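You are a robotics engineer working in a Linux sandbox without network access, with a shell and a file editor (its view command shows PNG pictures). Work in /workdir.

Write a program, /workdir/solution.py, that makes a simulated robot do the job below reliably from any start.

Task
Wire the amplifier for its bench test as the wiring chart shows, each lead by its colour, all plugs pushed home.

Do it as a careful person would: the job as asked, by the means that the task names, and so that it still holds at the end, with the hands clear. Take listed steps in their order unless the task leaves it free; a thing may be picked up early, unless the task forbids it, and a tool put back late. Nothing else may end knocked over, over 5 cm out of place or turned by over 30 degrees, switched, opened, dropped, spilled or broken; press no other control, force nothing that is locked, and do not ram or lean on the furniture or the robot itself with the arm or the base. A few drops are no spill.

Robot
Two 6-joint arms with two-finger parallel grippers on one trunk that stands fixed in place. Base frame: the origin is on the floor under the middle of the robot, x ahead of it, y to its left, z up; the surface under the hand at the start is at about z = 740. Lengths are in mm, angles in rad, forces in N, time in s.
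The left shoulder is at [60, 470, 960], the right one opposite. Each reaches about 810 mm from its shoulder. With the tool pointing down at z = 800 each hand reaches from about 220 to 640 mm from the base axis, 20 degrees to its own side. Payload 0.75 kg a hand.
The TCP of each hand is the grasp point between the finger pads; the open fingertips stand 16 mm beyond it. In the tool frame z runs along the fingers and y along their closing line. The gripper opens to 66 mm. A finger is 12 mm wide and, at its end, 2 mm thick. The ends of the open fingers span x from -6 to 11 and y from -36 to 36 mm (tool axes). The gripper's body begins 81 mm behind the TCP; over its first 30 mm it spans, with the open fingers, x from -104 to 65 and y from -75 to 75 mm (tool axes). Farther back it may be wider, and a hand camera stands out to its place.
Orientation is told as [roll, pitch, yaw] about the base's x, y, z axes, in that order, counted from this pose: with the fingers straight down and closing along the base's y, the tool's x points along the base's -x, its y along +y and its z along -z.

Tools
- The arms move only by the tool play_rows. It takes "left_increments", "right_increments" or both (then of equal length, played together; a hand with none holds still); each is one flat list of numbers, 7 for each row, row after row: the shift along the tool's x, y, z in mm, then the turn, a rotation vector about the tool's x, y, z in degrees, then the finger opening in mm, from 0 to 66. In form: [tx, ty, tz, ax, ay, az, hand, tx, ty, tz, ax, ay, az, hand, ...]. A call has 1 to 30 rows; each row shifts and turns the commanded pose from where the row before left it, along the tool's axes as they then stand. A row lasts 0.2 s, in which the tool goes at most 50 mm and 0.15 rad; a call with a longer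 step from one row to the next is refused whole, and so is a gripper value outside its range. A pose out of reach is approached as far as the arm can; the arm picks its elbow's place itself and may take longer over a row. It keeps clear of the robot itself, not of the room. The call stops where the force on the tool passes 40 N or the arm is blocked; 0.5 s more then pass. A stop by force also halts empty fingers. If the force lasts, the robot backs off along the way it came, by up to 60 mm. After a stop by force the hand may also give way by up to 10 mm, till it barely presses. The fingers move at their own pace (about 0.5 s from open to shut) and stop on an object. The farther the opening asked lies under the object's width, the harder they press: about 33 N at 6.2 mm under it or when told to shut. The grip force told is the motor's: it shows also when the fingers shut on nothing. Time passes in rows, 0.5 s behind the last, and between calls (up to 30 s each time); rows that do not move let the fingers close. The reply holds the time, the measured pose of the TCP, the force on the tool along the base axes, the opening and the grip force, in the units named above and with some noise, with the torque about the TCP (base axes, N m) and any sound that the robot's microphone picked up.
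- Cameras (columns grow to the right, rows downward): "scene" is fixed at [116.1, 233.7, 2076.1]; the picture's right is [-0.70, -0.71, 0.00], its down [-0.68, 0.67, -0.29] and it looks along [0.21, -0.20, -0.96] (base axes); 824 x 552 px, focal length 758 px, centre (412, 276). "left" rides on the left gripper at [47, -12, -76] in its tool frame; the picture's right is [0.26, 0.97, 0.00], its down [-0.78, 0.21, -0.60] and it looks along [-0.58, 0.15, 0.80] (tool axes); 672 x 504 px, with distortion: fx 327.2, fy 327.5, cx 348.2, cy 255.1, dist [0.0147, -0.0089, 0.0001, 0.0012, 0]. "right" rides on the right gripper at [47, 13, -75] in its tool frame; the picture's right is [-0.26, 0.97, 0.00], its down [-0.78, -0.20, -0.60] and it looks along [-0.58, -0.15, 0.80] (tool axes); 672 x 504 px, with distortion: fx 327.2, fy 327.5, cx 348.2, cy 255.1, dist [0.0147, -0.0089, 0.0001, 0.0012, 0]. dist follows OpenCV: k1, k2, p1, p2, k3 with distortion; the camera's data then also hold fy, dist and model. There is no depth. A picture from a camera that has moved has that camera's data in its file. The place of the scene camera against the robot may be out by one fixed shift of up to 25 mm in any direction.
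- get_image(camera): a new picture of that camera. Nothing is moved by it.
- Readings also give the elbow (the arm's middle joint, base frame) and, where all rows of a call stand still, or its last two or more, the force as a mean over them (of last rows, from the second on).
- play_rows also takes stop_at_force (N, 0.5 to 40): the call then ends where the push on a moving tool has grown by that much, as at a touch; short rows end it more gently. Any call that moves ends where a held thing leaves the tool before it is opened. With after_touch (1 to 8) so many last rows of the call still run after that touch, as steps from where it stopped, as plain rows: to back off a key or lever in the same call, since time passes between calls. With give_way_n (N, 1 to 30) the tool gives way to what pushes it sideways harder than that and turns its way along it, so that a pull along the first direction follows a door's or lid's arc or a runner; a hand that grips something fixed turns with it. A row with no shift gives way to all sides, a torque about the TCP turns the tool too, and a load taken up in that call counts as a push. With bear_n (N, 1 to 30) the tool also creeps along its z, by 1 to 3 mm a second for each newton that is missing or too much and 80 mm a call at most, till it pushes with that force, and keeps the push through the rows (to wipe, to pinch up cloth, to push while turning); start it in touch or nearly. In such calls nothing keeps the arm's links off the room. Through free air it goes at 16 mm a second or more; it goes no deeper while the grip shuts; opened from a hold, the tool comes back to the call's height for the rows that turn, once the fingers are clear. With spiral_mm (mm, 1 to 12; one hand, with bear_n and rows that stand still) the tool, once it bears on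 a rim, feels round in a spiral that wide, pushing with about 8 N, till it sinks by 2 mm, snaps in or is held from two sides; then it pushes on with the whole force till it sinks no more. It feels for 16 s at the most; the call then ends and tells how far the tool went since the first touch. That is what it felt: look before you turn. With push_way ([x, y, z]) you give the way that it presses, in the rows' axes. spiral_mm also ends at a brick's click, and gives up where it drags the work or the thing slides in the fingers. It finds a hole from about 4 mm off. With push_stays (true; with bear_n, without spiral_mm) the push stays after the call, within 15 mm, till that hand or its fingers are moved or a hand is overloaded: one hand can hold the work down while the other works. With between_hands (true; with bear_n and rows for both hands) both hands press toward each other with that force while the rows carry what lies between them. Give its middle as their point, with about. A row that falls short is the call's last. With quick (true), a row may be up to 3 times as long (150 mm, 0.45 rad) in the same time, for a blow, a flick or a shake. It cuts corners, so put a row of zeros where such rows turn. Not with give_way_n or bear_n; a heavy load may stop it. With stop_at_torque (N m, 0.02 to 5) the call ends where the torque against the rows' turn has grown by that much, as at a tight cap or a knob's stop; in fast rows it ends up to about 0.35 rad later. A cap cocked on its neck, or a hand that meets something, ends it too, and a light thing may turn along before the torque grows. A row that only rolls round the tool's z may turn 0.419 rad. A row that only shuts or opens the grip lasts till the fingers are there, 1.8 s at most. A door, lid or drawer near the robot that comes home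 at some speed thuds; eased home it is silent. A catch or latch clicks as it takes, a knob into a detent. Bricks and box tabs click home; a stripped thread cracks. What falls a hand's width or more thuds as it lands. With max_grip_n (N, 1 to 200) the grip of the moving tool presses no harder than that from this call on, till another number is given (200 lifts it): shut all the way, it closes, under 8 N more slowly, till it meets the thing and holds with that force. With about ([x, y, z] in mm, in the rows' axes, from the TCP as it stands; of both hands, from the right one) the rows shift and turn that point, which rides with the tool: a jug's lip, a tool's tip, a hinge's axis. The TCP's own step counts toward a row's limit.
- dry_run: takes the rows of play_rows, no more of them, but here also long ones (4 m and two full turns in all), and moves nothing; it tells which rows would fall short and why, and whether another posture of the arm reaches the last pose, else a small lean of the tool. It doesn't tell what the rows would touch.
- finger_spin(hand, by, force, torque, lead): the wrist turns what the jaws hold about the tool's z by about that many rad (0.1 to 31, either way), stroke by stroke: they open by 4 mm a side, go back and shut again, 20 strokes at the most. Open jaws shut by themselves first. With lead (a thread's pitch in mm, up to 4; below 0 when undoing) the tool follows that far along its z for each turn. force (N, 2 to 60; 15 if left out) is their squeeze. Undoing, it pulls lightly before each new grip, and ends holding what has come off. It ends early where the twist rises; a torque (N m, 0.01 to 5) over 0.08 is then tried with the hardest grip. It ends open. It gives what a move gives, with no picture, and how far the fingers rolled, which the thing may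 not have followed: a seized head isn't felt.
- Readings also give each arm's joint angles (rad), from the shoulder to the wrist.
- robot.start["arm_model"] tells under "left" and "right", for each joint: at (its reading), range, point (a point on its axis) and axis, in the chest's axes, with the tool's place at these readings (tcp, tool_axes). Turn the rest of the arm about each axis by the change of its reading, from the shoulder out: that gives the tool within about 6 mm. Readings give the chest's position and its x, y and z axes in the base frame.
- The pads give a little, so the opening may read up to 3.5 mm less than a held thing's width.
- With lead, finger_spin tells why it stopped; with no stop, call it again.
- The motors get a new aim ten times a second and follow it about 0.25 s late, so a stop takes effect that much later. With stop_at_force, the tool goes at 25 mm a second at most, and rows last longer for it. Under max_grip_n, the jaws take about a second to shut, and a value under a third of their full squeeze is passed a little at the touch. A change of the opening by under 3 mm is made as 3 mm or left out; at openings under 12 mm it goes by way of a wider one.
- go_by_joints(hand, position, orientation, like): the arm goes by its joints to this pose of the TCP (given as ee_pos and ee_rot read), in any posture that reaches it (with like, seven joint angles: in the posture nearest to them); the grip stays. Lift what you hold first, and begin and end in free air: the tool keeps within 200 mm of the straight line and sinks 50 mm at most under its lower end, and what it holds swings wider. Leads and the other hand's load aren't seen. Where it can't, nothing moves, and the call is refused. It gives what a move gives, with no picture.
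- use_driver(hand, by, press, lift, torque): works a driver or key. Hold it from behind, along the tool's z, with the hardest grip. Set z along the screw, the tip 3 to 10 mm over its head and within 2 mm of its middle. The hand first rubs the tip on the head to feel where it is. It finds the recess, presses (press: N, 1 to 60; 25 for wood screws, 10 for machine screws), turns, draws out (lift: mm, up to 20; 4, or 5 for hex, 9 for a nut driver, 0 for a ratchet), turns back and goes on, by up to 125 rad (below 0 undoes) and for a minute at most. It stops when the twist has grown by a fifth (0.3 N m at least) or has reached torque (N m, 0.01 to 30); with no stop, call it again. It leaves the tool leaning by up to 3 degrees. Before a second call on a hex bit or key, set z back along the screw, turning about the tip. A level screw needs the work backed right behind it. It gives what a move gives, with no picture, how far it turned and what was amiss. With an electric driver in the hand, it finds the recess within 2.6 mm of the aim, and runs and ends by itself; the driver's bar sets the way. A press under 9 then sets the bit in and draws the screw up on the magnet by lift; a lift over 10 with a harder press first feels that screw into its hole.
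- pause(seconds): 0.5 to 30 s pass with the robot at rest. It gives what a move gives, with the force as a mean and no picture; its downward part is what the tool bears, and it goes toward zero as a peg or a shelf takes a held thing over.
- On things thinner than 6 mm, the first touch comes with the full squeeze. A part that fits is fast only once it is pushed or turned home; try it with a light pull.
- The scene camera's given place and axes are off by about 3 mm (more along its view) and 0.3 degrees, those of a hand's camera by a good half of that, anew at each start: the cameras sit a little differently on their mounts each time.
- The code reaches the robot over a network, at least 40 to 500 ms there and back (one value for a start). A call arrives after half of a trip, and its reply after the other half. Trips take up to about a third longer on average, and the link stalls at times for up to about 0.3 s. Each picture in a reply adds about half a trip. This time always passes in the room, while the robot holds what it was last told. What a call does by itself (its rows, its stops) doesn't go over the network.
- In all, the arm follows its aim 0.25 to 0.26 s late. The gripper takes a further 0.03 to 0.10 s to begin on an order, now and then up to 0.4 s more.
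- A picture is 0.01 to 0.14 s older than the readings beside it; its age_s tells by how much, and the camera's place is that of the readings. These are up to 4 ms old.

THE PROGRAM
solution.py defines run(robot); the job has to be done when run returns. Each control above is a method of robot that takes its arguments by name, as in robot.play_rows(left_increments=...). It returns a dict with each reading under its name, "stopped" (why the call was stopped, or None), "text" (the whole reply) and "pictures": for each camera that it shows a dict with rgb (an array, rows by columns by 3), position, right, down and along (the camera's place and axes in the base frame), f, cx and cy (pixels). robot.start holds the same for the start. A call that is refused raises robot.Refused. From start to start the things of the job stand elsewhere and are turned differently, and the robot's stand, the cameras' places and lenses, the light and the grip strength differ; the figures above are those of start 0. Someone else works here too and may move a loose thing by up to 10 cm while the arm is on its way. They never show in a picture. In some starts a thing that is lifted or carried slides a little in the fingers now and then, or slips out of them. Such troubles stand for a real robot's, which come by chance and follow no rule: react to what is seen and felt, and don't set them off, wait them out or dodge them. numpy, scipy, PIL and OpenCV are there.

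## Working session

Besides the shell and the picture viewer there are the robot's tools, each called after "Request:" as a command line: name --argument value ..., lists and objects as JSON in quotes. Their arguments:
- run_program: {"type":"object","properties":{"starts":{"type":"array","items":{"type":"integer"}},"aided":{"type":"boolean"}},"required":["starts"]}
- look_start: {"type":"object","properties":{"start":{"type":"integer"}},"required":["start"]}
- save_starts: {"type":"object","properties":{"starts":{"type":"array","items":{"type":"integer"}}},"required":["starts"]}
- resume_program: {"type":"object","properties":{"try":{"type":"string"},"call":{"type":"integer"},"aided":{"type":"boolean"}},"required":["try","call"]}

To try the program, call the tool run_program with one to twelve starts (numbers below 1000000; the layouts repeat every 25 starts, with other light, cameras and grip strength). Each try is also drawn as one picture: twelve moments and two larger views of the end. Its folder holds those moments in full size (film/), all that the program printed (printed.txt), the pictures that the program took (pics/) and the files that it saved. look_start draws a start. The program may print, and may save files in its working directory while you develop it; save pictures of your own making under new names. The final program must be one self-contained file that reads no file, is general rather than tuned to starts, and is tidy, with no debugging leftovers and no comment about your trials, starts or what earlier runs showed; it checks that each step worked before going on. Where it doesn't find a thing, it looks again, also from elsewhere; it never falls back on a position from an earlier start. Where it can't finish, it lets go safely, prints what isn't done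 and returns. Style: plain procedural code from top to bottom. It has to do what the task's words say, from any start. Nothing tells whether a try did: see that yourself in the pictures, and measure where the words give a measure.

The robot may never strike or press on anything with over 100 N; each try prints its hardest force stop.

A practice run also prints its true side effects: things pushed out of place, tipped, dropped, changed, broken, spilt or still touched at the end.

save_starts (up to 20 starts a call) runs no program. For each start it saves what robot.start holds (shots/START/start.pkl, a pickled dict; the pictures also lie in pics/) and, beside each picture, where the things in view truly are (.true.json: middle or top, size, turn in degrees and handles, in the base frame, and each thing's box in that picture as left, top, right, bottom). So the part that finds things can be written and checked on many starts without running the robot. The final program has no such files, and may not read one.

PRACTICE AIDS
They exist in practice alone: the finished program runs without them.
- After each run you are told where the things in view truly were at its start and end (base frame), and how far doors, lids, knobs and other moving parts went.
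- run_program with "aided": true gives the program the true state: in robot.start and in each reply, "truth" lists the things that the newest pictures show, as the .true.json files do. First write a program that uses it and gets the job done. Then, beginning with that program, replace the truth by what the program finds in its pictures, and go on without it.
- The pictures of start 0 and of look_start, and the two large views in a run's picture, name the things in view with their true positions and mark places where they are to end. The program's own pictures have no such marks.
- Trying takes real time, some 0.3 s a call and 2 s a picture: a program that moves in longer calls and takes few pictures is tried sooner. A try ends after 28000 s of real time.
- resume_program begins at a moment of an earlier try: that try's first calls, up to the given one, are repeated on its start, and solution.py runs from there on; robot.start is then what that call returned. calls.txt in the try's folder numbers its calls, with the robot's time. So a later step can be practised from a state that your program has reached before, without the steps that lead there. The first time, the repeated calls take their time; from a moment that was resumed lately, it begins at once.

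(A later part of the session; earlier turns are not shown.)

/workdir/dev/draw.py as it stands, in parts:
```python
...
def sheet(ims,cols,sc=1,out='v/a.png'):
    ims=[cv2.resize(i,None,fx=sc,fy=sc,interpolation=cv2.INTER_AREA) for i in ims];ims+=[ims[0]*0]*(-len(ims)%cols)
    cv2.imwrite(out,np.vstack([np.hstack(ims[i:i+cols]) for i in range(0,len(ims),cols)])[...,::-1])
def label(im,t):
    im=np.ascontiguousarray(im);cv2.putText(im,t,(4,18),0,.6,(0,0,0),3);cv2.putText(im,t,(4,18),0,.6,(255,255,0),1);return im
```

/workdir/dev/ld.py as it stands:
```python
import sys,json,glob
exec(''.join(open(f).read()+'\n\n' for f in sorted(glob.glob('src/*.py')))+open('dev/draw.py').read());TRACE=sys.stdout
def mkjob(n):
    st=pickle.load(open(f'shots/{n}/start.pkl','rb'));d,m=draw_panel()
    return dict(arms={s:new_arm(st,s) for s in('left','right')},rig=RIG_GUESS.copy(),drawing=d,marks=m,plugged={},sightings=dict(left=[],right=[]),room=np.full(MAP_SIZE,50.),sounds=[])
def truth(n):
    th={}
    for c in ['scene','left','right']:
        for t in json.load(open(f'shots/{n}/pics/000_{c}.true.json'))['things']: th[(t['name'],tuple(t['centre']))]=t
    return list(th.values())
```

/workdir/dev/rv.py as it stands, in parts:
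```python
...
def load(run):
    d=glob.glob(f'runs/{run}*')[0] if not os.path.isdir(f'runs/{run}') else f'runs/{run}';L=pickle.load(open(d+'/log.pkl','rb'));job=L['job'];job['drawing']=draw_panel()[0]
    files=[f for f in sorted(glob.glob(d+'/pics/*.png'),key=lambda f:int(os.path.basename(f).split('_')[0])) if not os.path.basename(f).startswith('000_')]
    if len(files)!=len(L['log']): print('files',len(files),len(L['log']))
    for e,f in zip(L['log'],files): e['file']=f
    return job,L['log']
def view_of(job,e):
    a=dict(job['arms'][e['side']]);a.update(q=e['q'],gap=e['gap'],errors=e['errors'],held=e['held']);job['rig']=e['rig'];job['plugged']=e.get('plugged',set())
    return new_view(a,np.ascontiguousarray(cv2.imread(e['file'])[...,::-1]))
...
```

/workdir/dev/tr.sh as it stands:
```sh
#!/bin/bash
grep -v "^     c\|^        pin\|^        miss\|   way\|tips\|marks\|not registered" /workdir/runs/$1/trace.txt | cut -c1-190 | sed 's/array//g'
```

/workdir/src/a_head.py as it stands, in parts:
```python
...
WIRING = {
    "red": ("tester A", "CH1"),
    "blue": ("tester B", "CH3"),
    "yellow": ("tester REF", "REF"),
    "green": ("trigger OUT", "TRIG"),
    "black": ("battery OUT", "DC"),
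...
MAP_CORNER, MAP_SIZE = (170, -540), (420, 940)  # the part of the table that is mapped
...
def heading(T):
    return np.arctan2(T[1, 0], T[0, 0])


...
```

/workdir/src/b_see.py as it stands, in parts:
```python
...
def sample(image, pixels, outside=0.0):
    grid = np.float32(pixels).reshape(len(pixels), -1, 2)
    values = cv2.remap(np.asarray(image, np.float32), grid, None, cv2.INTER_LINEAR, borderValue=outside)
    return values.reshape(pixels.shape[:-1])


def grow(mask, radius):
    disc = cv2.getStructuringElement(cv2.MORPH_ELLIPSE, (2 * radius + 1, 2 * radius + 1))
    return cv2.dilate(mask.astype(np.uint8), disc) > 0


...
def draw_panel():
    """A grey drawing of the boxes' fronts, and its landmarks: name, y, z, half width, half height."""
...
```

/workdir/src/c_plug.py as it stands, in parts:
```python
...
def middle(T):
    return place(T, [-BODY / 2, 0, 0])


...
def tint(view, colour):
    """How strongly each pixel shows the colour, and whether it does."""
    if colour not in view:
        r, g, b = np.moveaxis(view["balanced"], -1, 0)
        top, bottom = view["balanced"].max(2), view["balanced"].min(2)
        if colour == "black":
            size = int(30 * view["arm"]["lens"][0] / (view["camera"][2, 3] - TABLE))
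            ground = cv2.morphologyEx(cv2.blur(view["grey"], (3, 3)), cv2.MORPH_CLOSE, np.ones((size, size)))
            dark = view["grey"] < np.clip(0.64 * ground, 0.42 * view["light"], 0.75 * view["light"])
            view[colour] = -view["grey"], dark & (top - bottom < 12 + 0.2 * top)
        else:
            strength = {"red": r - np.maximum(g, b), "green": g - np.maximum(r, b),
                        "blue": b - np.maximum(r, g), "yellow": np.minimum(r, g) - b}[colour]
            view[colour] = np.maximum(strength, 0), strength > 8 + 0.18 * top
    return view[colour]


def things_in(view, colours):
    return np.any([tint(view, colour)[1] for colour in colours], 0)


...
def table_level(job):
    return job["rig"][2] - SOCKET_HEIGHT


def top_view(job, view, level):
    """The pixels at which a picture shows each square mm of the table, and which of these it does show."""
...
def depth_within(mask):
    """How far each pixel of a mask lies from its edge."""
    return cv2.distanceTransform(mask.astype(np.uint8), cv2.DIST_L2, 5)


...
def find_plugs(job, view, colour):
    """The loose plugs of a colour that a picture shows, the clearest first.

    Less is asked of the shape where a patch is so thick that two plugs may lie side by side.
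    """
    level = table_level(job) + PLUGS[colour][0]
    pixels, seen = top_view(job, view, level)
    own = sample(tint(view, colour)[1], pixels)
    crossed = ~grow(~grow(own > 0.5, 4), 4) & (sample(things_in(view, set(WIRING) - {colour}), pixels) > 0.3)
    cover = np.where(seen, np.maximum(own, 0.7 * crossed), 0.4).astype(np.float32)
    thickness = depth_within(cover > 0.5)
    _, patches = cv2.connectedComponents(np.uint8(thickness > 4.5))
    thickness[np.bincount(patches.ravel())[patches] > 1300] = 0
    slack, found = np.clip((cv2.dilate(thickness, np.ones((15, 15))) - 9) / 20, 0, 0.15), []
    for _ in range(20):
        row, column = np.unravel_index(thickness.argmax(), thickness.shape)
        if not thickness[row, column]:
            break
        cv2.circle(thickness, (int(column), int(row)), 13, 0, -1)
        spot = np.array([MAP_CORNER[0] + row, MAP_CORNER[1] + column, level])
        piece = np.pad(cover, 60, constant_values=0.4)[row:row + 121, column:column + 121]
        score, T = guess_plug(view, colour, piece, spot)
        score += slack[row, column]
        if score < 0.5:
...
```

```bash
cd /workdir && for p in "019_start36 DC" "019_start48 battery OUT" "019_start38 DC" "019_start28 battery OUT"; do set -- $p; r=$1; shift; echo "== $r $*"; grep -B26 "HOME $*" runs/$r/trace.txt | grep "pin \|snap" | cut -c1-150 | sed 's/q \[.*F/F/'; grep "in socket $*" runs/$r/trace.txt; done; cat dev/pins.py
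```

```text
== 019_start36 DC
        pin [-2.1 -0.2 -0.8] [-0.1  0.4  0. ] None
        pin [-0.3  0.   0. ] [-0.1  0.4 -0. ] 2.5
        pin [ 1.3  0.1 -0. ] [0.  0.3 0. ] 2.5
        pin [ 1.5  0.2 -0. ] [-0.3  0.1  0.3] 2.5
        pin [2.3 0.2 0.1] [-0.3  0.1  0.3] 5.8
        pin [ 4.2  0.2 -0. ] [-0.3  0.3  0.3] 9.1
        pin [ 5.1  0.3 -0.1] [-0.1  0.2  0.1] 9.1
     c144 r t=235 [ 538.5 -239.5  788.8] F [-20.3, -7.0, 3.5] gap 12.0 snap 
        pin [7.5 0.2 0.2] [-0.1  0.2  0. ] 12.399999999999999
        pin [7.7 0.2 0.1] [ 0.1  0.  -0.1] 2.0
   in socket DC [-1.4 -0.1 -0.1] agree 1.00
== 019_start48 battery OUT
        pin [-2.   0.1 -0.3] [-0.   0.3 -0.2] None
        pin [ 0.  -0.1 -0. ] [-0.1  0.1 -0.2] 2.5
        pin [ 1.8 -0.4 -0.2] [-0.  -0.1 -0.3] 2.5
        pin [ 2.8 -0.3 -0.2] [-0.  -0.2 -0.2] 2.5
        pin [ 4.  -0.5 -0.2] [-0.1 -0.1 -0.2] 5.8
        pin [ 5.3 -0.3 -0.2] [-0.1  0.2 -0.2] 9.1
        pin [ 5.8 -0.2 -0.6] [-0.   0.4 -0. ] 9.1
     c119 r t=199 [ 542.7 -494.3  789.2] F [-15.1, 0.8, 3.9] gap 12.0 snap 
        pin [ 8.4 -0.1 -0.6] [ 0.4  0.3 -0.3] 12.399999999999999
        pin [ 8.5 -0.  -0.6] [ 0.6  0.1 -0.4] 2.0
   in socket battery OUT [-1.2  0.1 -0.1] agree 0.90
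== 019_start38 DC
        pin [ 1.6 -0.3 -0.1] [0.1 0.1 0.2] 2.5
        pin [ 1.9 -0.4 -0.2] [-0.2 -0.1  0.3] 2.5
        pin [ 3.6 -0.1 -0.3] [-0.2 -0.1  0.2] 5.8
        pin [ 4.1 -0.  -0.3] [-0.2  0.   0. ] 5.8
        pin [ 5.4 -0.1 -0.4] [-0.2  0.   0. ] 9.1
        pin [ 5.6 -0.1 -0.4] [-0.   0.2 -0.2] 9.1
        pin [ 6.2 -0.1 -0.3] [-0.   0.1 -0.2] 12.399999999999999
     c177 r t=281 [ 545.  -232.8  787.5] F [-18.4, -2.5, 1.4] gap 12.0 snap 
        pin [10.1  0.1 -0.4] [-0.   0.3 -0.2] 15.7
        pin [10.3 -0.2 -0.4] [-0.1  0.  -0.1] 2.0
   in socket DC [ 0.5 -0.5 -0.3] agree 1.00
== 019_start28 battery OUT
        pin [-1.7  0.   0.2] [-0.1  0.3  0.2] None
        pin [ 0.5 -0.1 -0. ] [-0.1  0.3  0.1] 2.5
        pin [ 2. -0. -0.] [-0.   0.2  0.1] 2.5
        pin [2.9 0.  0.1] [ 0.1  0.2 -0.1] 2.5
        pin [4.  0.  0.1] [ 0.1  0.4 -0.2] 5.8
        pin [ 4.8  0.1 -0. ] [ 0.1  0.3 -0.4] 9.1
        pin [7.3 0.2 0.1] [ 0.1  0.4 -0.3] 12.399999999999999
     c250 r t=428 [ 537.1 -393.6  789.4] F [-21.5, -2.2, 4.7] gap 11.9 snap 
        pin [9.8 0.2 0.1] [ 0.2  0.3 -0.3] 12.399999999999999
        pin [9.8 0.1 0.1] [ 0.2 -0.1 -0.1] 2.0
   in socket battery OUT [ 0.4 -0.1  0.1] agree 1.00
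import re,sys,glob
for run in sys.argv[1:]:
 for d in sorted(glob.glob(f'runs/{run}*')):
  print('#####',d);s='';snap=False;F=0
  for l in open(d+'/trace.txt'):
    if 'PIC' in l and 'close' in l: s=l.strip()+': '
    if l.startswith(('   HOME','   FAILED','!!')) and s: print(s,l.split()[0]);s='   ' if 'FAILED' in l else ''
    if l.startswith('     c'):
        snap='snap' in l;F=sum(float(x)**2 for x in re.search(r'F \[(.*?)\]',l)[1].split(','))**.5
    m=re.match(r'\s+pin \[(.*?)\] \[(.*?)\] (\S+)',l)
    if m and s:
        p=[float(x) for x in m[1].split()];s+=f"{p[0]:.1f}({p[1]:.1f},{p[2]:.1f})"+('' if m[3]=='None' else f'F{float(m[3]):.0f}')+(f'*SNAP[{F:.0f}N]' if snap else '')+' '
```

```bash
cd /workdir && dev/tr.sh 019_start32 | grep -n "black\|HOME\|setback" | head -120
```

```text
20:   found black [([ 307.3, -239.3,  746.7,   81.2]), ([ 344.8, -245.2,  746.8,   81.2])]
26:   found black []
32:   found black [([ 307.9, -240.1,  746. ,   81.6]), ([ 345.4, -245.7,  746.2,   81.7])]
38:   found black [([ 345.9, -235.6,  747.4,   81.1])]
44:   found black []
62:   HOME tester B
91:   HOME CH3
120:   HOME tester A
149:   HOME CH1
166:   HOME tester REF
183:   HOME REF
200:   HOME TRIG
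217:   HOME trigger OUT
219:   found black []
221:   found black []
223:   found black [([ 346.9, -230.3,  747.8,   81.3])]
224:== direct black battery OUT 6.34 ('right', {'tilt': 25, 'along': 16, 'roll': 10, 'flip': 0, 'height': 1.0, 'opening': 20.54}, 'crowd 4.68')
226:   PIC 69 hover black
227:!! setback the black plug isn't where it was
229:   found black []
231:   found black []
233:   found black [([ 345.8, -230.9,  748. ,   81.5])]
234:== direct black battery OUT 7.36 ('right', {'tilt': 20, 'along': 16, 'roll': 10, 'flip': 0, 'height': 1.0, 'opening': 20.54}, 'crowd 4.68')
236:   PIC 73 hover black
237:!! setback the black plug isn't where it was
239:   found black []
241:   found black []
243:   found black [([ 346.3, -230.6,  747.9,   80.8])]
244:== direct black battery OUT 8.14 ('right', {'tilt': 20, 'along': 16, 'roll': 10, 'flip': 0, 'height': 1.0, 'opening': 20.54}, 'crowd 4.45')
246:   PIC 77 hover black
249:== direct black battery OUT 8.91 ('right', {'tilt': 20, 'along': 16, 'roll': 0, 'flip': 0, 'height': 1.0, 'opening': 23.54}, 'crowd 5.65')
251:   PIC 78 hover black
252:!! setback the black plug isn't where it was
254:   found black []
256:   found black []
258:   found black [([ 328.7, -234.3,  752. ,   81.1]), ([ 344.6, -236.9,  751.1,   81.6])]
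259:== direct black battery OUT 9.15 ('right', {'tilt': 20, 'along': 20, 'roll': 10, 'flip': 0, 'height': 1.0, 'opening': 20.54}, 'crowd 4.48')
261:   PIC 82 hover black
262:!! setback the black plug isn't where it was
264:   found black []
266:   found black []
268:   found black [([ 345.6, -232.3,  748.3,   81.8])]
269:== direct black battery OUT 10.40 ('right', {'tilt': 20, 'along': 16, 'roll': 10, 'flip': 0, 'height': 1.0, 'opening': 20.54}, 'crowd 4.68')
271:   PIC 86 hover black
272:!! setback the black plug isn't where it was
274:   found black []
276:   found black []
278:   found black [([ 346.4, -229.8,  747.9,   81.6])]
279:== direct black battery OUT 11.56 ('right', {'tilt': 25, 'along': 16, 'roll': 10, 'flip': 0, 'height': 1.0, 'opening': 20.54}, 'crowd 4.60')
281:   PIC 90 hover black
282:!! setback the black plug isn't where it was
284:   found black []
286:   found black []
288:   found black [([ 345.1, -237.8,  751.4,   81.6])]
289:== direct black battery OUT 12.16 ('right', {'tilt': 25, 'along': 20, 'roll': 10, 'flip': 0, 'height': 1.0, 'opening': 20.54}, 'crowd 4.30')
291:   PIC 94 hover black
292:!! setback the black plug isn't where it was
294:   found black []
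296:   found black []
298:   found black [([ 347.4, -227.6,  747.9,   81. ])]
299:== direct black DC 13.30 ('right', {'tilt': 25, 'along': 16, 'roll': 10, 'flip': 0, 'height': 1.0, 'opening': 20.54}, 'crowd 4.53')
301:   PIC 98 hover black
302:!! setback the black plug isn't where it was
304:   found black []
306:   found black []
308:   found black [([ 344.2, -239.7,  750.4,   81.3])]
309:== direct black DC 14.32 ('right', {'tilt': 35, 'along': 16, 'roll': 10, 'flip': 0, 'height': 1.0, 'opening': 20.54}, 'crowd 4.45')
311:   PIC 102 hover black
312:!! setback the black plug isn't where it was
314:   found black []
316:   found black []
318:   found black [([ 344.8, -237.7,  751.3,   81. ]), ([ 328.4, -237.6,  750.8,   80.4])]
319:== direct black DC 13.95 ('right', {'tilt': 20, 'along': 16, 'roll': 0, 'flip': 0, 'height': 1.0, 'opening': 23.54}, 'crowd 5.73')
321:   PIC 106 hover black
324:== direct black DC 15.81 ('right', {'tilt': 20, 'along': 16, 'roll': 0, 'flip': 0, 'height': 1.0, 'opening': 23.54}, 'crowd 5.68')
326:   PIC 107 hover black
327:!! setback the black plug isn't where it was
329:   found black []
331:   found black []
333:   found black [([ 346.2, -230.9,  748.6,   81.1])]
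334:== direct black DC 16.25 ('right', {'tilt': 35, 'along': 16, 'roll': 10, 'flip': 0, 'height': 1.0, 'opening': 20.54}, 'crowd 4.37')
336:   PIC 111 hover black
339:== direct black DC 16.84 ('right', {'tilt': 25, 'along': 16, 'roll': 0, 'flip': 0, 'height': 1.0, 'opening': 23.54}, 'crowd 5.71')
341:   PIC 112 hover black
342:!! setback the black plug isn't where it was
344:   found black []
346:   found black []
348:   found black [([ 345.6, -235.4,  752.2,   81.7])]
349:== direct black DC 17.09 ('right', {'tilt': 30, 'along': 20, 'roll': 10, 'flip': 0, 'height': 1.0, 'opening': 20.54}, 'crowd 4.10')
351:   PIC 116 hover black
354:== direct black DC 18.07 ('right', {'tilt': 30, 'along': 16, 'roll': 0, 'flip': 0, 'height': 1.0, 'opening': 23.54}, 'crowd 5.69')
356:   PIC 117 hover black
357:!! setback the black plug isn't where it was
359:   found black []
361:   found black []
363:   found black [([ 329.2, -234.8,  751.9,   80.4]), ([ 346.6, -230.6,  748.4,   82. ])]
364:== direct black DC 18.11 ('right', {'tilt': 30, 'along': 20, 'roll': 0, 'flip': 0, 'height': 1.0, 'opening': 23.54}, 'crowd 5.58')
366:   PIC 121 hover black
367:!! setback the black plug isn't where it was
369:   found black []
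371:   found black []
373:   found black [([ 344.9, -237.5,  751.7,   81.4]), ([ 327.9, -244.7,  746.5, -100.6])]
374:== direct black DC 14.25 ('right', {'tilt': 25, 'along': 16, 'roll': 0, 'flip': 0, 'height': 1.0, 'opening': 23.54}, 'crowd 5.91')
376:   PIC 125 hover black
377:!! setback the black plug isn't where it was
399:   found black []
401:   found black []
403:   found black [([ 346. , -231.4,  748.5,   81.4])]
404:== direct black DC 19.85 ('right', {'tilt': 30, 'along': 16, 'roll': 10, 'flip': 0, 'height': 1.0, 'opening': 20.54}, 'crowd 4.68')
406:   PIC 136 hover black
407:!! setback the black plug isn't where it was
409:   found black []
411:   found black []
413:   found black [([ 344.4, -236.3,  751.9,   81.9]), ([ 327.1, -244. ,  747.2, -100.8])]
414:== direct black DC 15.07 ('right', {'tilt': 25, 'along': 16, 'roll': 0, 'flip': 0, 'height': 1.0, 'opening': 23.54}, 'crowd 5.73')
416:   PIC 140 hover black
417:!! setback the black plug isn't where it was
419:   found black []
421:   found black []
423:   found black [([ 344.6, -235.5,  753.2,   81.5])]
```

```bash
cd /workdir && python3 dev/rv.py 019_start32 12,66,67,68,69,77 0; dev/tr.sh 019_start32 | tail -150 | grep "black\|HOME\|setback" | tail -50
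```

```text
   found black [([ 344.9, -237.4,  751.6,   81.2])]
== direct black battery OUT 30.76 ('right', {'tilt': 25, 'along': 20, 'roll': 10, 'flip': 0, 'height': 1.0, 'opening': 20.54}, 'crowd 4.25')
   PIC 186 hover black
== direct black battery OUT 32.49 ('right', {'tilt': 30, 'along': 20, 'roll': 0, 'flip': 0, 'height': 1.0, 'opening': 23.54}, 'crowd 5.69')
   PIC 187 hover black
   PIC 188 near black
!! setback something is in the fingers' way at the black plug
   found black []
   found black []
   found black [([ 329.4, -238.2,  750.6,   78.6]), ([ 344.1, -241.7,  750. ,   81.4])]
== direct black DC 32.91 ('right', {'tilt': 30, 'along': 20, 'roll': 0, 'flip': 0, 'height': 1.0, 'opening': 23.54}, 'crowd 5.87')
   PIC 199 hover black
!! setback the black plug isn't where it was
   found black []
   found black []
   found black [([ 330.9, -235.2,  750.8,   78.6]), ([ 344.8, -243.3,  749.4,   81.3])]
== direct black DC 33.81 ('right', {'tilt': 25, 'along': 20, 'roll': 10, 'flip': 0, 'height': 1.0, 'opening': 20.54}, 'crowd 4.34')
   PIC 203 hover black
== direct black DC 34.61 ('right', {'tilt': 30, 'along': 20, 'roll': 0, 'flip': 0, 'height': 1.0, 'opening': 23.54}, 'crowd 5.68')
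   PIC 204 hover black
   PIC 205 near black
   found black [([ 364.1, -157.7,  747.2,  109. ]), ([ 352.6, -247.7,  746.8,   53.7])]
== direct black DC 0.68 ('right', {'tilt': 20, 'along': 16, 'roll': 0, 'flip': 0, 'height': 1.0, 'opening': 23.54}, 'crowd 0.00')
   PIC 207 hover black
   PIC 208 near black
   HOME DC
   found black [([ 355.1, -245.2,  746.8,   61.6])]
== direct black battery OUT 26.62 ('right', {'tilt': 30, 'along': 20, 'roll': 0, 'flip': 0, 'height': 1.0, 'opening': 23.54}, 'crowd 0.00')
   PIC 216 hover black
== direct black battery OUT 29.46 ('right', {'tilt': 35, 'along': 16, 'roll': 0, 'flip': 0, 'height': 1.0, 'opening': 23.54}, 'crowd 2.68')
   PIC 217 hover black
== direct black battery OUT 27.84 ('right', {'tilt': 30, 'along': 20, 'roll': 0, 'flip': 0, 'height': 1.0, 'opening': 23.54}, 'crowd 1.21')
   PIC 218 hover black
   PIC 219 near black
   found black [([ 419.1, -270.6,  746.5,   90. ])]
== direct black battery OUT 0.86 ('right', {'tilt': 20, 'along': 16, 'roll': 0, 'flip': 0, 'height': 1.0, 'opening': 23.54}, 'crowd 0.00')
   PIC 221 hover black
   PIC 222 near black
   HOME battery OUT
```

View /workdir/v/a.png

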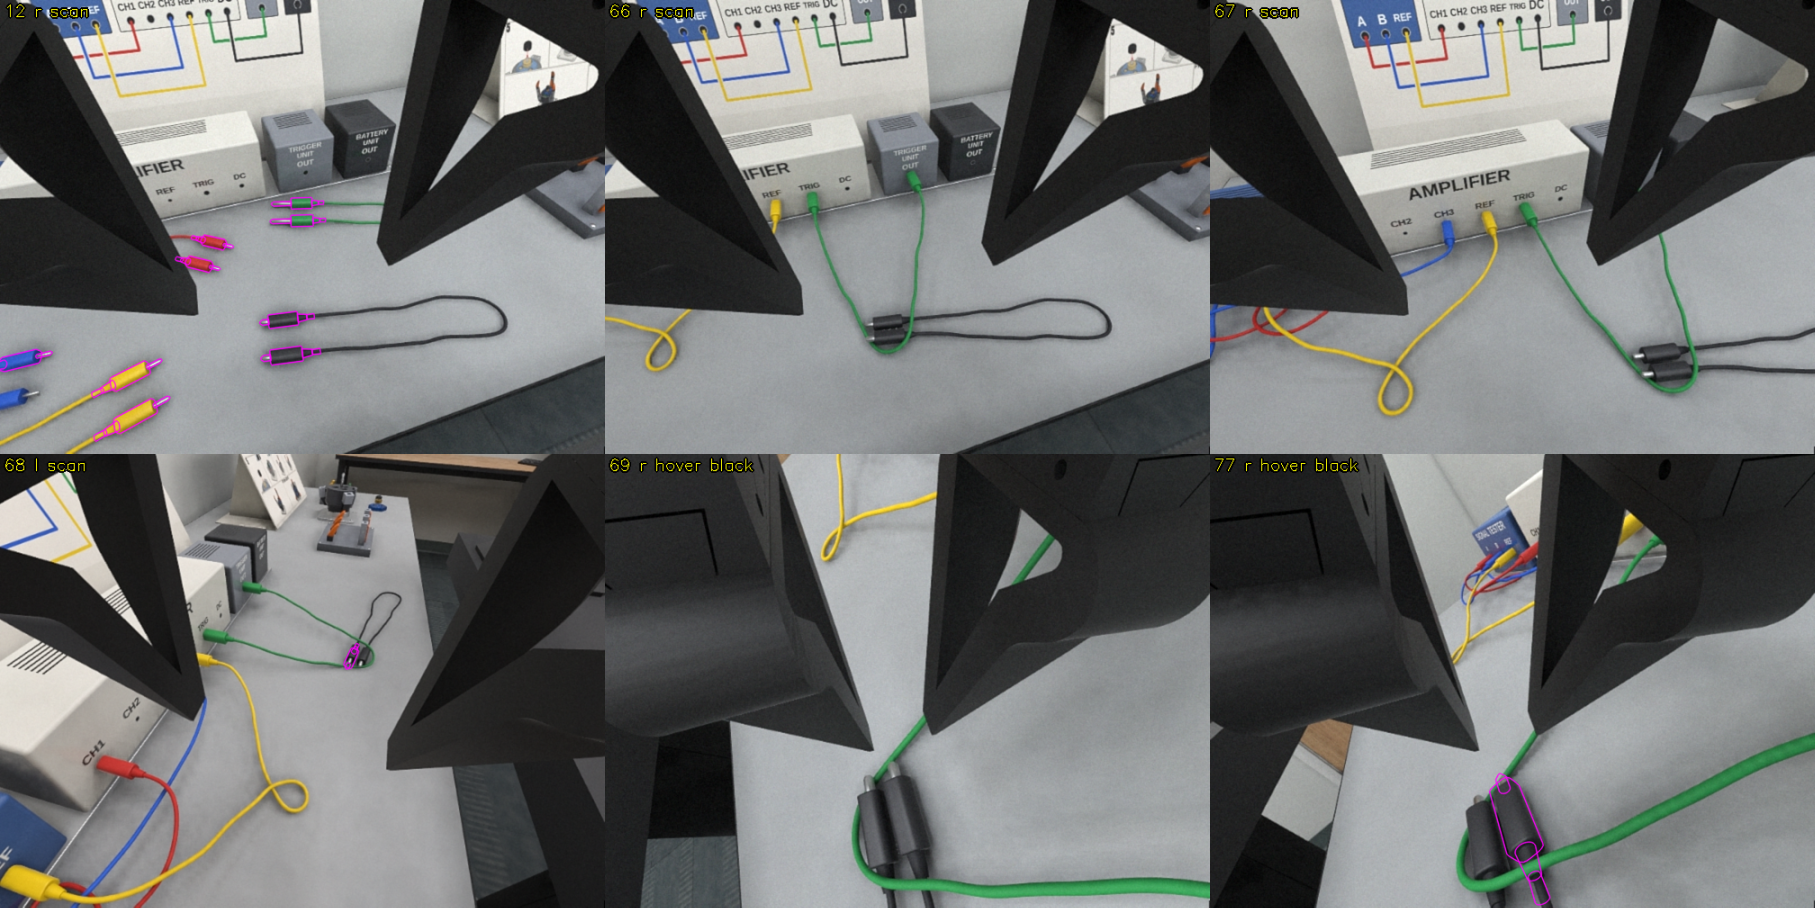

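```bash
cd /workdir && cat dev/t14.py; cat dev/t18.py; cat dev/rv.py; python3 dev/t14.py 019_start32:66:black 019_start32:67:black 019_start32:68:black 019_start32:69:black 019_start32:73:black 019_start32:78:black
```

```text
exec(open('dev/rv.py').read().split("if __name__")[0])
# run:idx:colour ... ; shows candidates and the colour mask
ims=[]
for spec in sys.argv[1:]:
    run,i,col=spec.split(':');job,G=load(run);e=G[int(i)];v=view_of(job,e);job['dbg']=[];P=find_plugs(job,v,col)
    print(spec,e['tag'],'light',v['light'],[(np.round(middle(T)),round(np.degrees(heading(T))),round(float(s),2),round(float(a),2)) for c,T,s,a in job['dbg']],len(P))
    im=v['rgb'].copy()
    cv2.drawContours(im,cv2.findContours(tint(v,col)[1].astype(np.uint8),cv2.RETR_LIST,cv2.CHAIN_APPROX_NONE)[0],-1,(255,128,0),1)
    cv2.drawContours(im,cv2.findContours(v['blind'].astype(np.uint8),cv2.RETR_LIST,cv2.CHAIN_APPROX_NONE)[0],-1,(0,255,0),1)
    for c,T,s,a in job['dbg']: overlay(v,T,c,im,(0,255,255))
    for T in P: overlay(v,T,col,im)
    ims.append(label(im[::-1,::-1],spec))
sheet(ims,min(len(ims),3),1 if len(ims)<3 else .9)
exec(open('dev/rv.py').read().split("if __name__")[0])
# regression: the detector now against what was logged
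ims=[];n=0;same=0
for d in sorted(sum((glob.glob(f'runs/{p}*') for p in sys.argv[2:]),[])):
    run=os.path.basename(d);job,G=load(run)
    cols={}
    cur=None
    for l in open(d+'/trace.txt'):
        if l.startswith('   PIC'): cur=int(l.split()[1])
        if l.startswith('   found'): cols.setdefault(cur,[]).append(l.split()[1])
    for i,e in enumerate(G):
        t=e['tag'] or ''
        C=cols.get(i,[]) if t=='scan' else [t[6:]] if t.startswith('hover') else []
        C=[c for c in C if sys.argv[1] in('all',c)]
        if not C or i>110: continue
        v=view_of(job,e)
        for c in C:
            old=[T for k,T in e.get('fits',[]) if k==c] if t=='scan' else [e['fit'][1]] if 'fit' in e else []
            job['dbg']=[];P=find_plugs(job,v,c);info={id(T):(s,a) for _,T,s,a in job['dbg']}
            for T in old:
                n+=1
                if min((apart(T,p) for p in P),default=99)<4: same+=1
                else: print(run,i,t,c,'LOST',middle(T));ims.append(label(zoom(v,T,c,150,2,False),f'{run[9:]}:{i} lost'))
            for p in P:
                if min((apart(T,p) for T in old),default=99)>=4 and (t=='scan' or not old or info[id(p)][1]<.75):
                    print(run,i,t,c,'NEW',middle(p),'%.2f %.2f'%info[id(p)]);ims.append(label(zoom(v,p,c,150,2,False),f'{run[9:]}:{i} new %.2f'%info[id(p)][1]))
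print(n,same)
for k in range(0,len(ims),24): sheet(ims[k:k+24],6,1,f'v/{sys.argv[1]}{k//24}.png')
exec(open('dev/ld.py').read())
import copy
def load(run):
    d=glob.glob(f'runs/{run}*')[0] if not os.path.isdir(f'runs/{run}') else f'runs/{run}';L=pickle.load(open(d+'/log.pkl','rb'));job=L['job'];job['drawing']=draw_panel()[0]
    files=[f for f in sorted(glob.glob(d+'/pics/*.png'),key=lambda f:int(os.path.basename(f).split('_')[0])) if not os.path.basename(f).startswith('000_')]
    if len(files)!=len(L['log']): print('files',len(files),len(L['log']))
    for e,f in zip(L['log'],files): e['file']=f
    return job,L['log']
def view_of(job,e):
    a=dict(job['arms'][e['side']]);a.update(q=e['q'],gap=e['gap'],errors=e['errors'],held=e['held']);job['rig']=e['rig'];job['plugged']=e.get('plugged',set())
    return new_view(a,np.ascontiguousarray(cv2.imread(e['file'])[...,::-1]))
if __name__=='__main__' and len(sys.argv)>2 and sys.argv[0].endswith('rv.py'):
    job,G=load(sys.argv[1]);sel=sys.argv[2];ims=[];w=int(sys.argv[3]) if len(sys.argv)>3 else 200
    idx=[int(i) for i in sel.split(',')] if sel[0].isdigit() else [i for i,e in enumerate(G) if (e['tag'] or '').startswith(tuple(sel.split(',')))]
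    for i in idx[:24]:
        e=G[i];v=view_of(job,e);fit=e.get('fit') or (e['held'] and (e['held']['colour'],true_tool(v['arm'])@e['held']['pose']))
        if fit and w: im=zoom(v,fit[1],fit[0],w,400/w,False)
        else:
            im=v['rgb'].copy()
            for c,T in ([fit] if fit else [])+e.get('fits',[]): overlay(v,T,c,im)
            im=im[::-1,::-1]
            if w: im=cv2.resize(im,(400,400))
        ims.append(label(im,f"{i} {e['side'][0]} {e['tag']}"))
    sheet(ims,min(len(ims),4 if w else 3),1 if w or len(ims)<3 else .9)
019_start32:66:black scan light 165.0 [] 0
019_start32:67:black scan light 169.0 [] 0
019_start32:68:black scan light 165.0 [(array([ 347., -229.,  747.]), 81, 0.62, 0.79), (array([ 327., -239.,  747.]), 120, 0.57, 0.0), (array([ 327., -239.,  747.]), 120, 0.56, 0.0)] 1
019_start32:69:black hover black light 172.0 [] 0
019_start32:73:black hover black light 155.0 [] 0
019_start32:78:black hover black light 170.0 [(array([ 333., -232.,  751.]), 63, 0.61, 0.25), (array([ 322., -250.,  745.]), 133, 0.54, 0.21), (array([ 331., -232.,  750.]), 58, 0.56, 0.32), (array([ 322., -249.,  748.]), 116, 0.53, 0.24), (array([ 333., -232.,  751.]), 63, 0.58, 0.25), (array([ 333., -232.,  751.]), 63, 0.66, 0.28)] 0
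```

```bash
cd /workdir && cat > dev/t27.py <<'EOF'
exec(open('dev/rv.py').read().split("if __name__")[0])
ims=[]
for spec in sys.argv[1:]:
    run,i,col,x,y=spec.split(':');job,G=load(run);e=G[int(i)];v=view_of(job,e)
    level=table_level(job)+6.3;px,seen=top_view(job,v,level)
    r,c=int(x)-MAP_CORNER[0],int(y)-MAP_CORNER[1];sl=np.s_[r-45:r+45,c-45:c+45]
    rgb=np.dstack([sample(v['rgb'][...,k],px[sl]) for k in range(3)]).astype(np.uint8)
    own=sample(tint(v,col)[1],px)
    crossed = ~grow(~grow(own > 0.5, 4), 4) & (sample(things_in(v, set(WIRING) - {col}), px) > 0.3)
    cover = np.where(seen, np.maximum(own, 0.7 * crossed), 0.4).astype(np.float32)
    th=depth_within(cover>0.5);_,p=cv2.connectedComponents(np.uint8(th>4.5));print(spec,'thick',th[sl].max(),'patch',np.bincount(p.ravel())[p[sl][p[sl]>0]].max())
    a=np.vstack([np.clip(rgb*1.5,0,255).astype(np.uint8),np.dstack([cover[sl]*255]*3).astype(np.uint8)])
    ims.append(label(cv2.resize(a,None,fx=3.3,fy=3.3,interpolation=cv2.INTER_CUBIC),spec[4:]))
sheet(ims,len(ims),1)
EOF
python3 dev/t27.py 019_start32:66:black:338:-242 019_start32:67:black:338:-242 019_start32:68:black:338:-242 019_start32:69:black:338:-242 019_start32:73:black:338:-242 019_start32:78:black:338:-242
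```

```text
019_start32:66:black:338:-242 thick 7.0 patch 71
019_start32:67:black:338:-242 thick 7.3938 patch 120
019_start32:68:black:338:-242 thick 14.181398 patch 613
019_start32:69:black:338:-242 thick 5.7938 patch 32
019_start32:73:black:338:-242 thick 14.181398 patch 682
019_start32:78:black:338:-242 thick 17.181398 patch 1005
```

View /workdir/v/a.png

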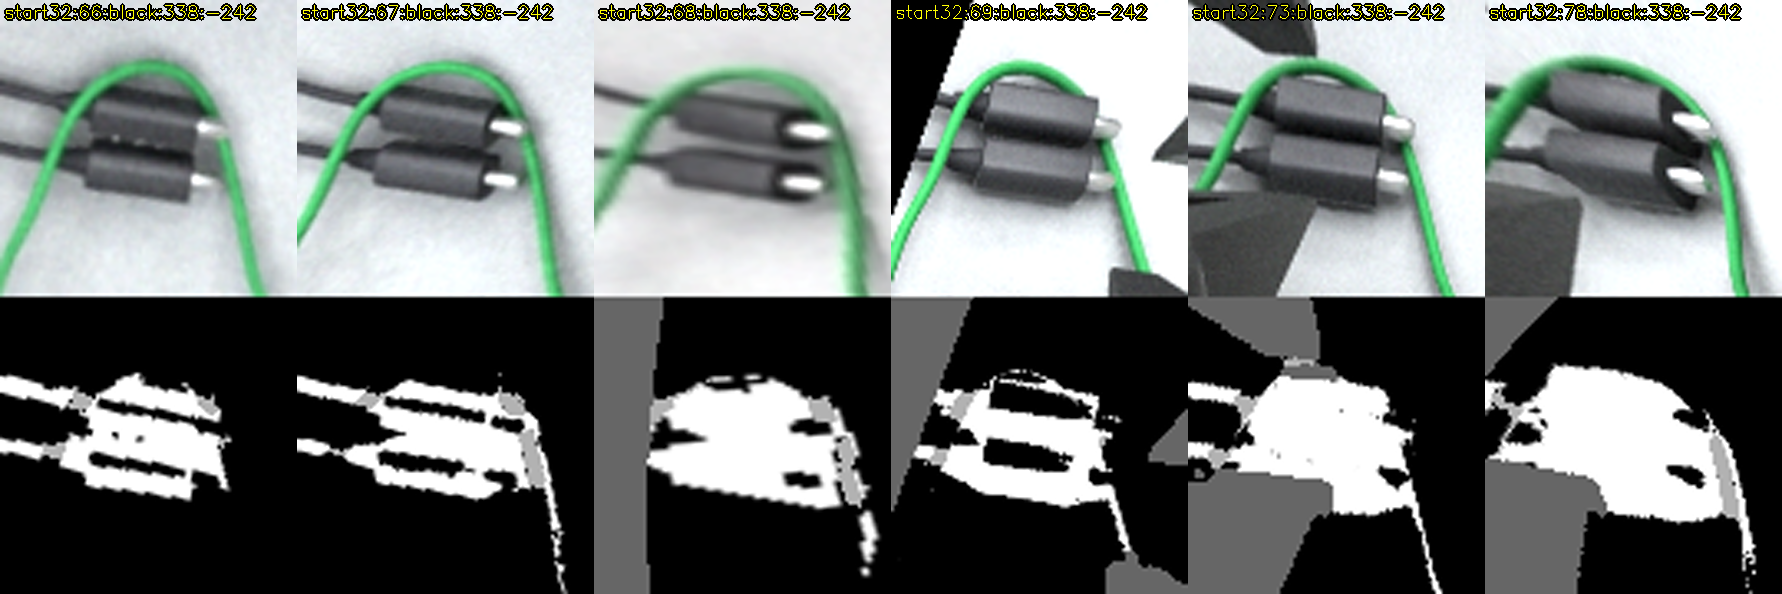

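```bash
cd /workdir && cat > dev/t28.py <<'EOF'
exec(open('dev/rv.py').read().split("if __name__")[0])
job,G=load('019_start32');ims=[];stat={}
for i,e in enumerate(G[:188]):
    if i<66 or not e['tag'].startswith(('scan','hover')) or (i>100 and e['tag']=='scan'): continue
    v=view_of(job,e);job['dbg']=[];t=time.time();P=find_plugs(job,v,'black');info={id(T):(s,a) for _,T,s,a in job['dbg']}
    good=[min(abs(middle(T)[0]-x) for x in(345,328.5))<3.5 and abs(middle(T)[1]+240)<12 and abs(np.degrees(heading(T))-81)<6 for T in P]
    k=e['tag'][:4];stat.setdefault(k,[]).append((any(good),not all(good),time.time()-t))
    if len(sys.argv)>1: print(i,e['tag'],[(np.round(middle(T)).tolist(),round(np.degrees(heading(T))),'%.2f %.2f'%info[id(T)],g) for T,g in zip(P,good)])
for k,v in stat.items(): print(k,len(v),'found',sum(a[0] for a in v),'wrong',sum(a[1] for a in v),'time %.2f'%np.mean([a[2] for a in v]))
EOF
python3 dev/t28.py; sed -i 's/size = int(30 \* view/size = int(48 * view/' src/c_plug.py; python3 dev/t28.py v
```

```text
scan 26 found 7 wrong 1 time 0.36
hove 33 found 14 wrong 4 time 0.77
66 scan [([345.0, -245.0, 746.0], 81, '0.58 1.00', np.True_), ([327.0, -243.0, 748.0], 81, '0.56 0.65', np.True_)]
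67 scan []
68 scan [([347.0, -229.0, 747.0], 81, '0.62 0.79', np.True_)]
69 hover black [([327.0, -242.0, 746.0], 81, '0.55 0.78', np.True_)]
70 scan [([344.0, -245.0, 746.0], 81, '0.53 1.00', np.True_)]
71 scan []
72 scan [([344.0, -239.0, 751.0], 81, '0.60 0.97', np.True_)]
73 hover black [([329.0, -244.0, 750.0], 83, '0.52 0.73', np.True_)]
74 scan [([344.0, -245.0, 747.0], 81, '0.58 0.98', np.True_), ([327.0, -243.0, 748.0], 80, '0.56 0.68', np.True_)]
75 scan []
76 scan [([345.0, -237.0, 751.0], 82, '0.61 0.93', np.True_)]
77 hover black [([329.0, -245.0, 750.0], 81, '0.76 0.61', np.True_), ([346.0, -253.0, 756.0], 84, '0.63 0.69', np.False_)]
78 hover black []
79 scan [([345.0, -246.0, 747.0], 81, '0.60 1.00', np.True_), ([328.0, -244.0, 747.0], 80, '0.60 0.60', np.True_)]
80 scan []
81 scan [([329.0, -234.0, 752.0], 81, '0.55 0.93', np.True_), ([344.0, -239.0, 752.0], 82, '0.56 0.87', np.True_)]
82 hover black [([328.0, -243.0, 747.0], 80, '0.57 0.72', np.True_)]
83 scan [([344.0, -245.0, 747.0], 81, '0.59 0.97', np.True_), ([327.0, -243.0, 748.0], 80, '0.55 0.65', np.True_)]
84 scan []
85 scan [([346.0, -232.0, 748.0], 82, '0.63 0.85', np.True_)]
86 hover black [([331.0, -246.0, 752.0], 81, '0.55 0.68', np.True_)]
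87 scan [([345.0, -245.0, 747.0], 81, '0.58 0.98', np.True_)]
88 scan []
89 scan [([346.0, -230.0, 748.0], 82, '0.59 0.85', np.True_)]
90 hover black []
91 scan [([345.0, -245.0, 746.0], 81, '0.58 0.98', np.True_), ([328.0, -243.0, 748.0], 81, '0.57 0.60', np.True_)]
92 scan []
93 scan [([345.0, -238.0, 752.0], 82, '0.58 0.87', np.True_)]
94 hover black [([328.0, -243.0, 747.0], 80, '0.55 0.74', np.True_)]
95 scan [([345.0, -246.0, 747.0], 81, '0.59 0.98', np.True_), ([328.0, -244.0, 747.0], 80, '0.57 0.59', np.True_)]
96 scan []
97 scan [([347.0, -231.0, 748.0], 81, '0.58 0.81', np.True_)]
98 hover black []
99 scan [([345.0, -246.0, 746.0], 81, '0.58 0.98', np.True_), ([328.0, -243.0, 748.0], 81, '0.57 0.63', np.True_)]
100 scan []
102 hover black [([326.0, -244.0, 746.0], 83, '0.54 0.83', np.True_)]
106 hover black [([328.0, -241.0, 745.0], 80, '0.72 0.72', np.True_), ([344.0, -244.0, 746.0], 82, '0.62 0.66', np.True_)]
107 hover black [([325.0, -246.0, 749.0], 82, '0.56 0.69', np.True_)]
111 hover black [([328.0, -242.0, 746.0], 80, '0.64 0.86', np.True_), ([344.0, -243.0, 746.0], 82, '0.60 0.68', np.True_)]
112 hover black [([345.0, -244.0, 746.0], 82, '0.57 0.95', np.True_), ([329.0, -243.0, 749.0], 80, '0.50 0.93', np.True_)]
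116 hover black [([328.0, -240.0, 745.0], 80, '0.73 0.80', np.True_), ([344.0, -243.0, 745.0], 82, '0.63 0.65', np.True_)]
117 hover black [([327.0, -243.0, 746.0], 81, '0.53 0.74', np.True_)]
121 hover black [([327.0, -242.0, 746.0], 80, '0.60 0.83', np.True_)]
125 hover black []
136 hover black [([330.0, -250.0, 753.0], 80, '0.69 0.61', np.True_), ([347.0, -254.0, 756.0], 85, '0.61 0.68', np.False_)]
140 hover black [([345.0, -244.0, 746.0], 81, '0.57 0.98', np.True_)]
144 hover black [([343.0, -245.0, 748.0], 82, '0.55 0.74', np.True_), ([330.0, -245.0, 751.0], 80, '0.63 0.64', np.True_)]
148 hover black [([324.0, -247.0, 748.0], 82, '0.56 0.64', np.False_)]
152 hover black [([344.0, -245.0, 747.0], 82, '0.64 0.66', np.True_), ([329.0, -246.0, 749.0], 84, '0.67 0.59', np.True_)]
153 hover black []
157 hover black []
165 hover black [([343.0, -257.0, 753.0], 80, '0.65 0.66', np.False_)]
169 hover black []
173 hover black [([327.0, -244.0, 749.0], 83, '0.56 0.71', np.True_)]
177 hover black [([325.0, -244.0, 746.0], 82, '0.51 0.78', np.True_)]
181 hover black [([329.0, -249.0, 751.0], 78, '0.70 0.63', np.True_), ([344.0, -243.0, 746.0], 82, '0.64 0.69', np.True_)]
182 hover black [([344.0, -245.0, 747.0], 82, '0.63 0.92', np.True_)]
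186 hover black [([344.0, -244.0, 746.0], 81, '0.64 0.65', np.True_), ([329.0, -245.0, 748.0], 84, '0.67 0.58', np.True_)]
187 hover black [([328.0, -241.0, 749.0], 80, '0.52 0.65', np.True_)]
scan 26 found 17 wrong 0 time 0.72
hove 33 found 24 wrong 4 time 1.10
```

```bash
cd /workdir && python3 - <<'EOF'
def sub(f,a,b,n=1):
    s=open(f).read(); assert s.count(a)==n,(f,a,s.count(a)); open(f,'w').write(s.replace(a,b))
C,F='src/c_plug.py','src/f_steps.py'
sub(C,'''    Less is asked of the shape where a patch is so thick that two plugs may lie side by side.
''','''    Less is asked of the shape where a patch is so thick that two plugs may lie side by side,
    and the more often a plug has just been sought in vain.
''')
sub(C,'''    slack, found = np.clip((cv2.dilate(thickness, np.ones((15, 15))) - 9) / 20, 0, 0.15), []
''','''    slack, found = np.clip((cv2.dilate(thickness, np.ones((15, 15))) - 9) / 20, 0, 0.15), []
    slack += 0.05 * min(job["sought in vain"], 4)
''')
sub('dev/rv.py',"job['drawing']=draw_panel()[0]","job['drawing']=draw_panel()[0];job['sought in vain']=int(os.environ.get('VAIN',0))")
EOF
for k in 1 2 4; do echo VAIN $k; VAIN=$k python3 dev/t28.py; done
```

```text
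VAIN 1
scan 26 found 20 wrong 0 time 0.67
hove 33 found 25 wrong 5 time 1.08
VAIN 2
scan 26 found 20 wrong 0 time 0.74
hove 33 found 27 wrong 8 time 1.09
VAIN 4
scan 26 found 22 wrong 2 time 0.74
hove 33 found 27 wrong 9 time 1.15
```

```bash
cd /workdir && VAIN=4 python3 dev/t14.py 019_start32:67:black 019_start32:78:black 019_start32:90:black 019_start32:98:black 019_start32:125:black 019_start32:157:black | cut -c1-700; python3 dev/t27.py 019_start32:67:black:338:-242 019_start32:78:black:338:-242 019_start32:90:black:338:-242 019_start32:98:black:338:-242 019_start32:125:black:338:-242 019_start32:157:black:338:-242
```

```text
019_start32:67:black scan light 169.0 [(array([ 346., -229.,  749.]), 79, 0.77, 0.52), (array([ 338., -265.,  747.]), -73, 0.72, 0.29), (array([ 327., -237.,  748.]), 115, 0.75, 0.29), (array([ 338., -265.,  747.]), -73, 0.72, 0.29), (array([ 328., -234.,  749.]), 80, 0.65, 0.36), (array([ 537., -188.,  747.]), -100, 0.56, 0.0)] 1
019_start32:78:black hover black light 170.0 [(array([ 333., -232.,  751.]), 63, 0.81, 0.28), (array([ 324., -243.,  748.]), 81, 0.74, 0.46), (array([ 349., -228.,  749.]), 89, 0.79, 0.35), (array([ 338., -269.,  753.]), -98, 0.7, 0.36), (array([ 349., -228.,  749.]), 89, 0.75, 0.36), (array([ 359., -219.,  747.]), 71, 0.62, 0.15), (array([ 349., -228.,  749.]), 89, 0.66, 0.36), (array([ 349., -228.,  750.]), 89, 0.61, 0.36)] 1
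019_start32:90:black hover black light 162.0 [(array([ 332., -236.,  745.]), 77, 0.72, 0.25), (array([ 332., -236.,  745.]), 77, 0.72, 0.25), (array([ 322., -278.,  747.]), -111, 0.64, 0.31), (array([ 327., -262.,  747.]), -84, 0.64, 0.17), (array([ 348., -226.,  746.]), 87, 0.55, 0.25)] 0
019_start32:98:black hover black light 164.0 [(array([ 347., -238.,  748.]), 93, 0.77, 0.35), (array([ 346., -245.,  748.]), 79, 0.7, 0.54), (array([ 329., -243.,  749.]), 79, 0.81, 0.67)] 2
019_start32:125:black hover black light 162.0 [(array([ 333., -247.,  753.]), 145, 0.86, 0.42), (array([ 330., -282.,  751.]), -47, 0.77, 0.22), (array([ 217., -244.,  747.]), 94, 0.63, 0.12), (array([ 333., -247.,  753.]), 145, 0.85, 0.42), (array([ 217., -249.,  746.]), 97, 0.62, 0.21), (array([ 334., -247.,  752.]), 146, 0.81, 0.42), (array([ 333., -275.,  747.]), -40, 0.73, 0.29), (array([ 330., -243.,  752.]), 148, 0.83, 0.49), (array([ 217., -249.,  746.]), 97, 0.64, 0.21)] 1
019_start32:157:black hover black light 165.0 [(array([ 324., -239.,  749.]), 99, 0.74, 0.25), (array([ 324., -237.,  750.]), 101, 0.72, 0.24), (array([ 345., -255.,  739.]), -100, 0.7, 0.41), (array([ 345., -255.,  739.]), -100, 0.7, 0.41), (array([ 324., -243.,  750.]), 96, 0.73, 0.25), (array([ 324., -236.,  750.]), 101, 0.59, 0.23)] 0
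019_start32:67:black:338:-242 thick 17.787598 patch 748
019_start32:78:black:338:-242 thick 17.181398 patch 1017
019_start32:90:black:338:-242 thick 14.196899 patch 710
019_start32:98:black:338:-242 thick 18.787598 patch 854
019_start32:125:black:338:-242 thick 15.981398 patch 573
019_start32:157:black:338:-242 thick 17.984497 patch 826
```

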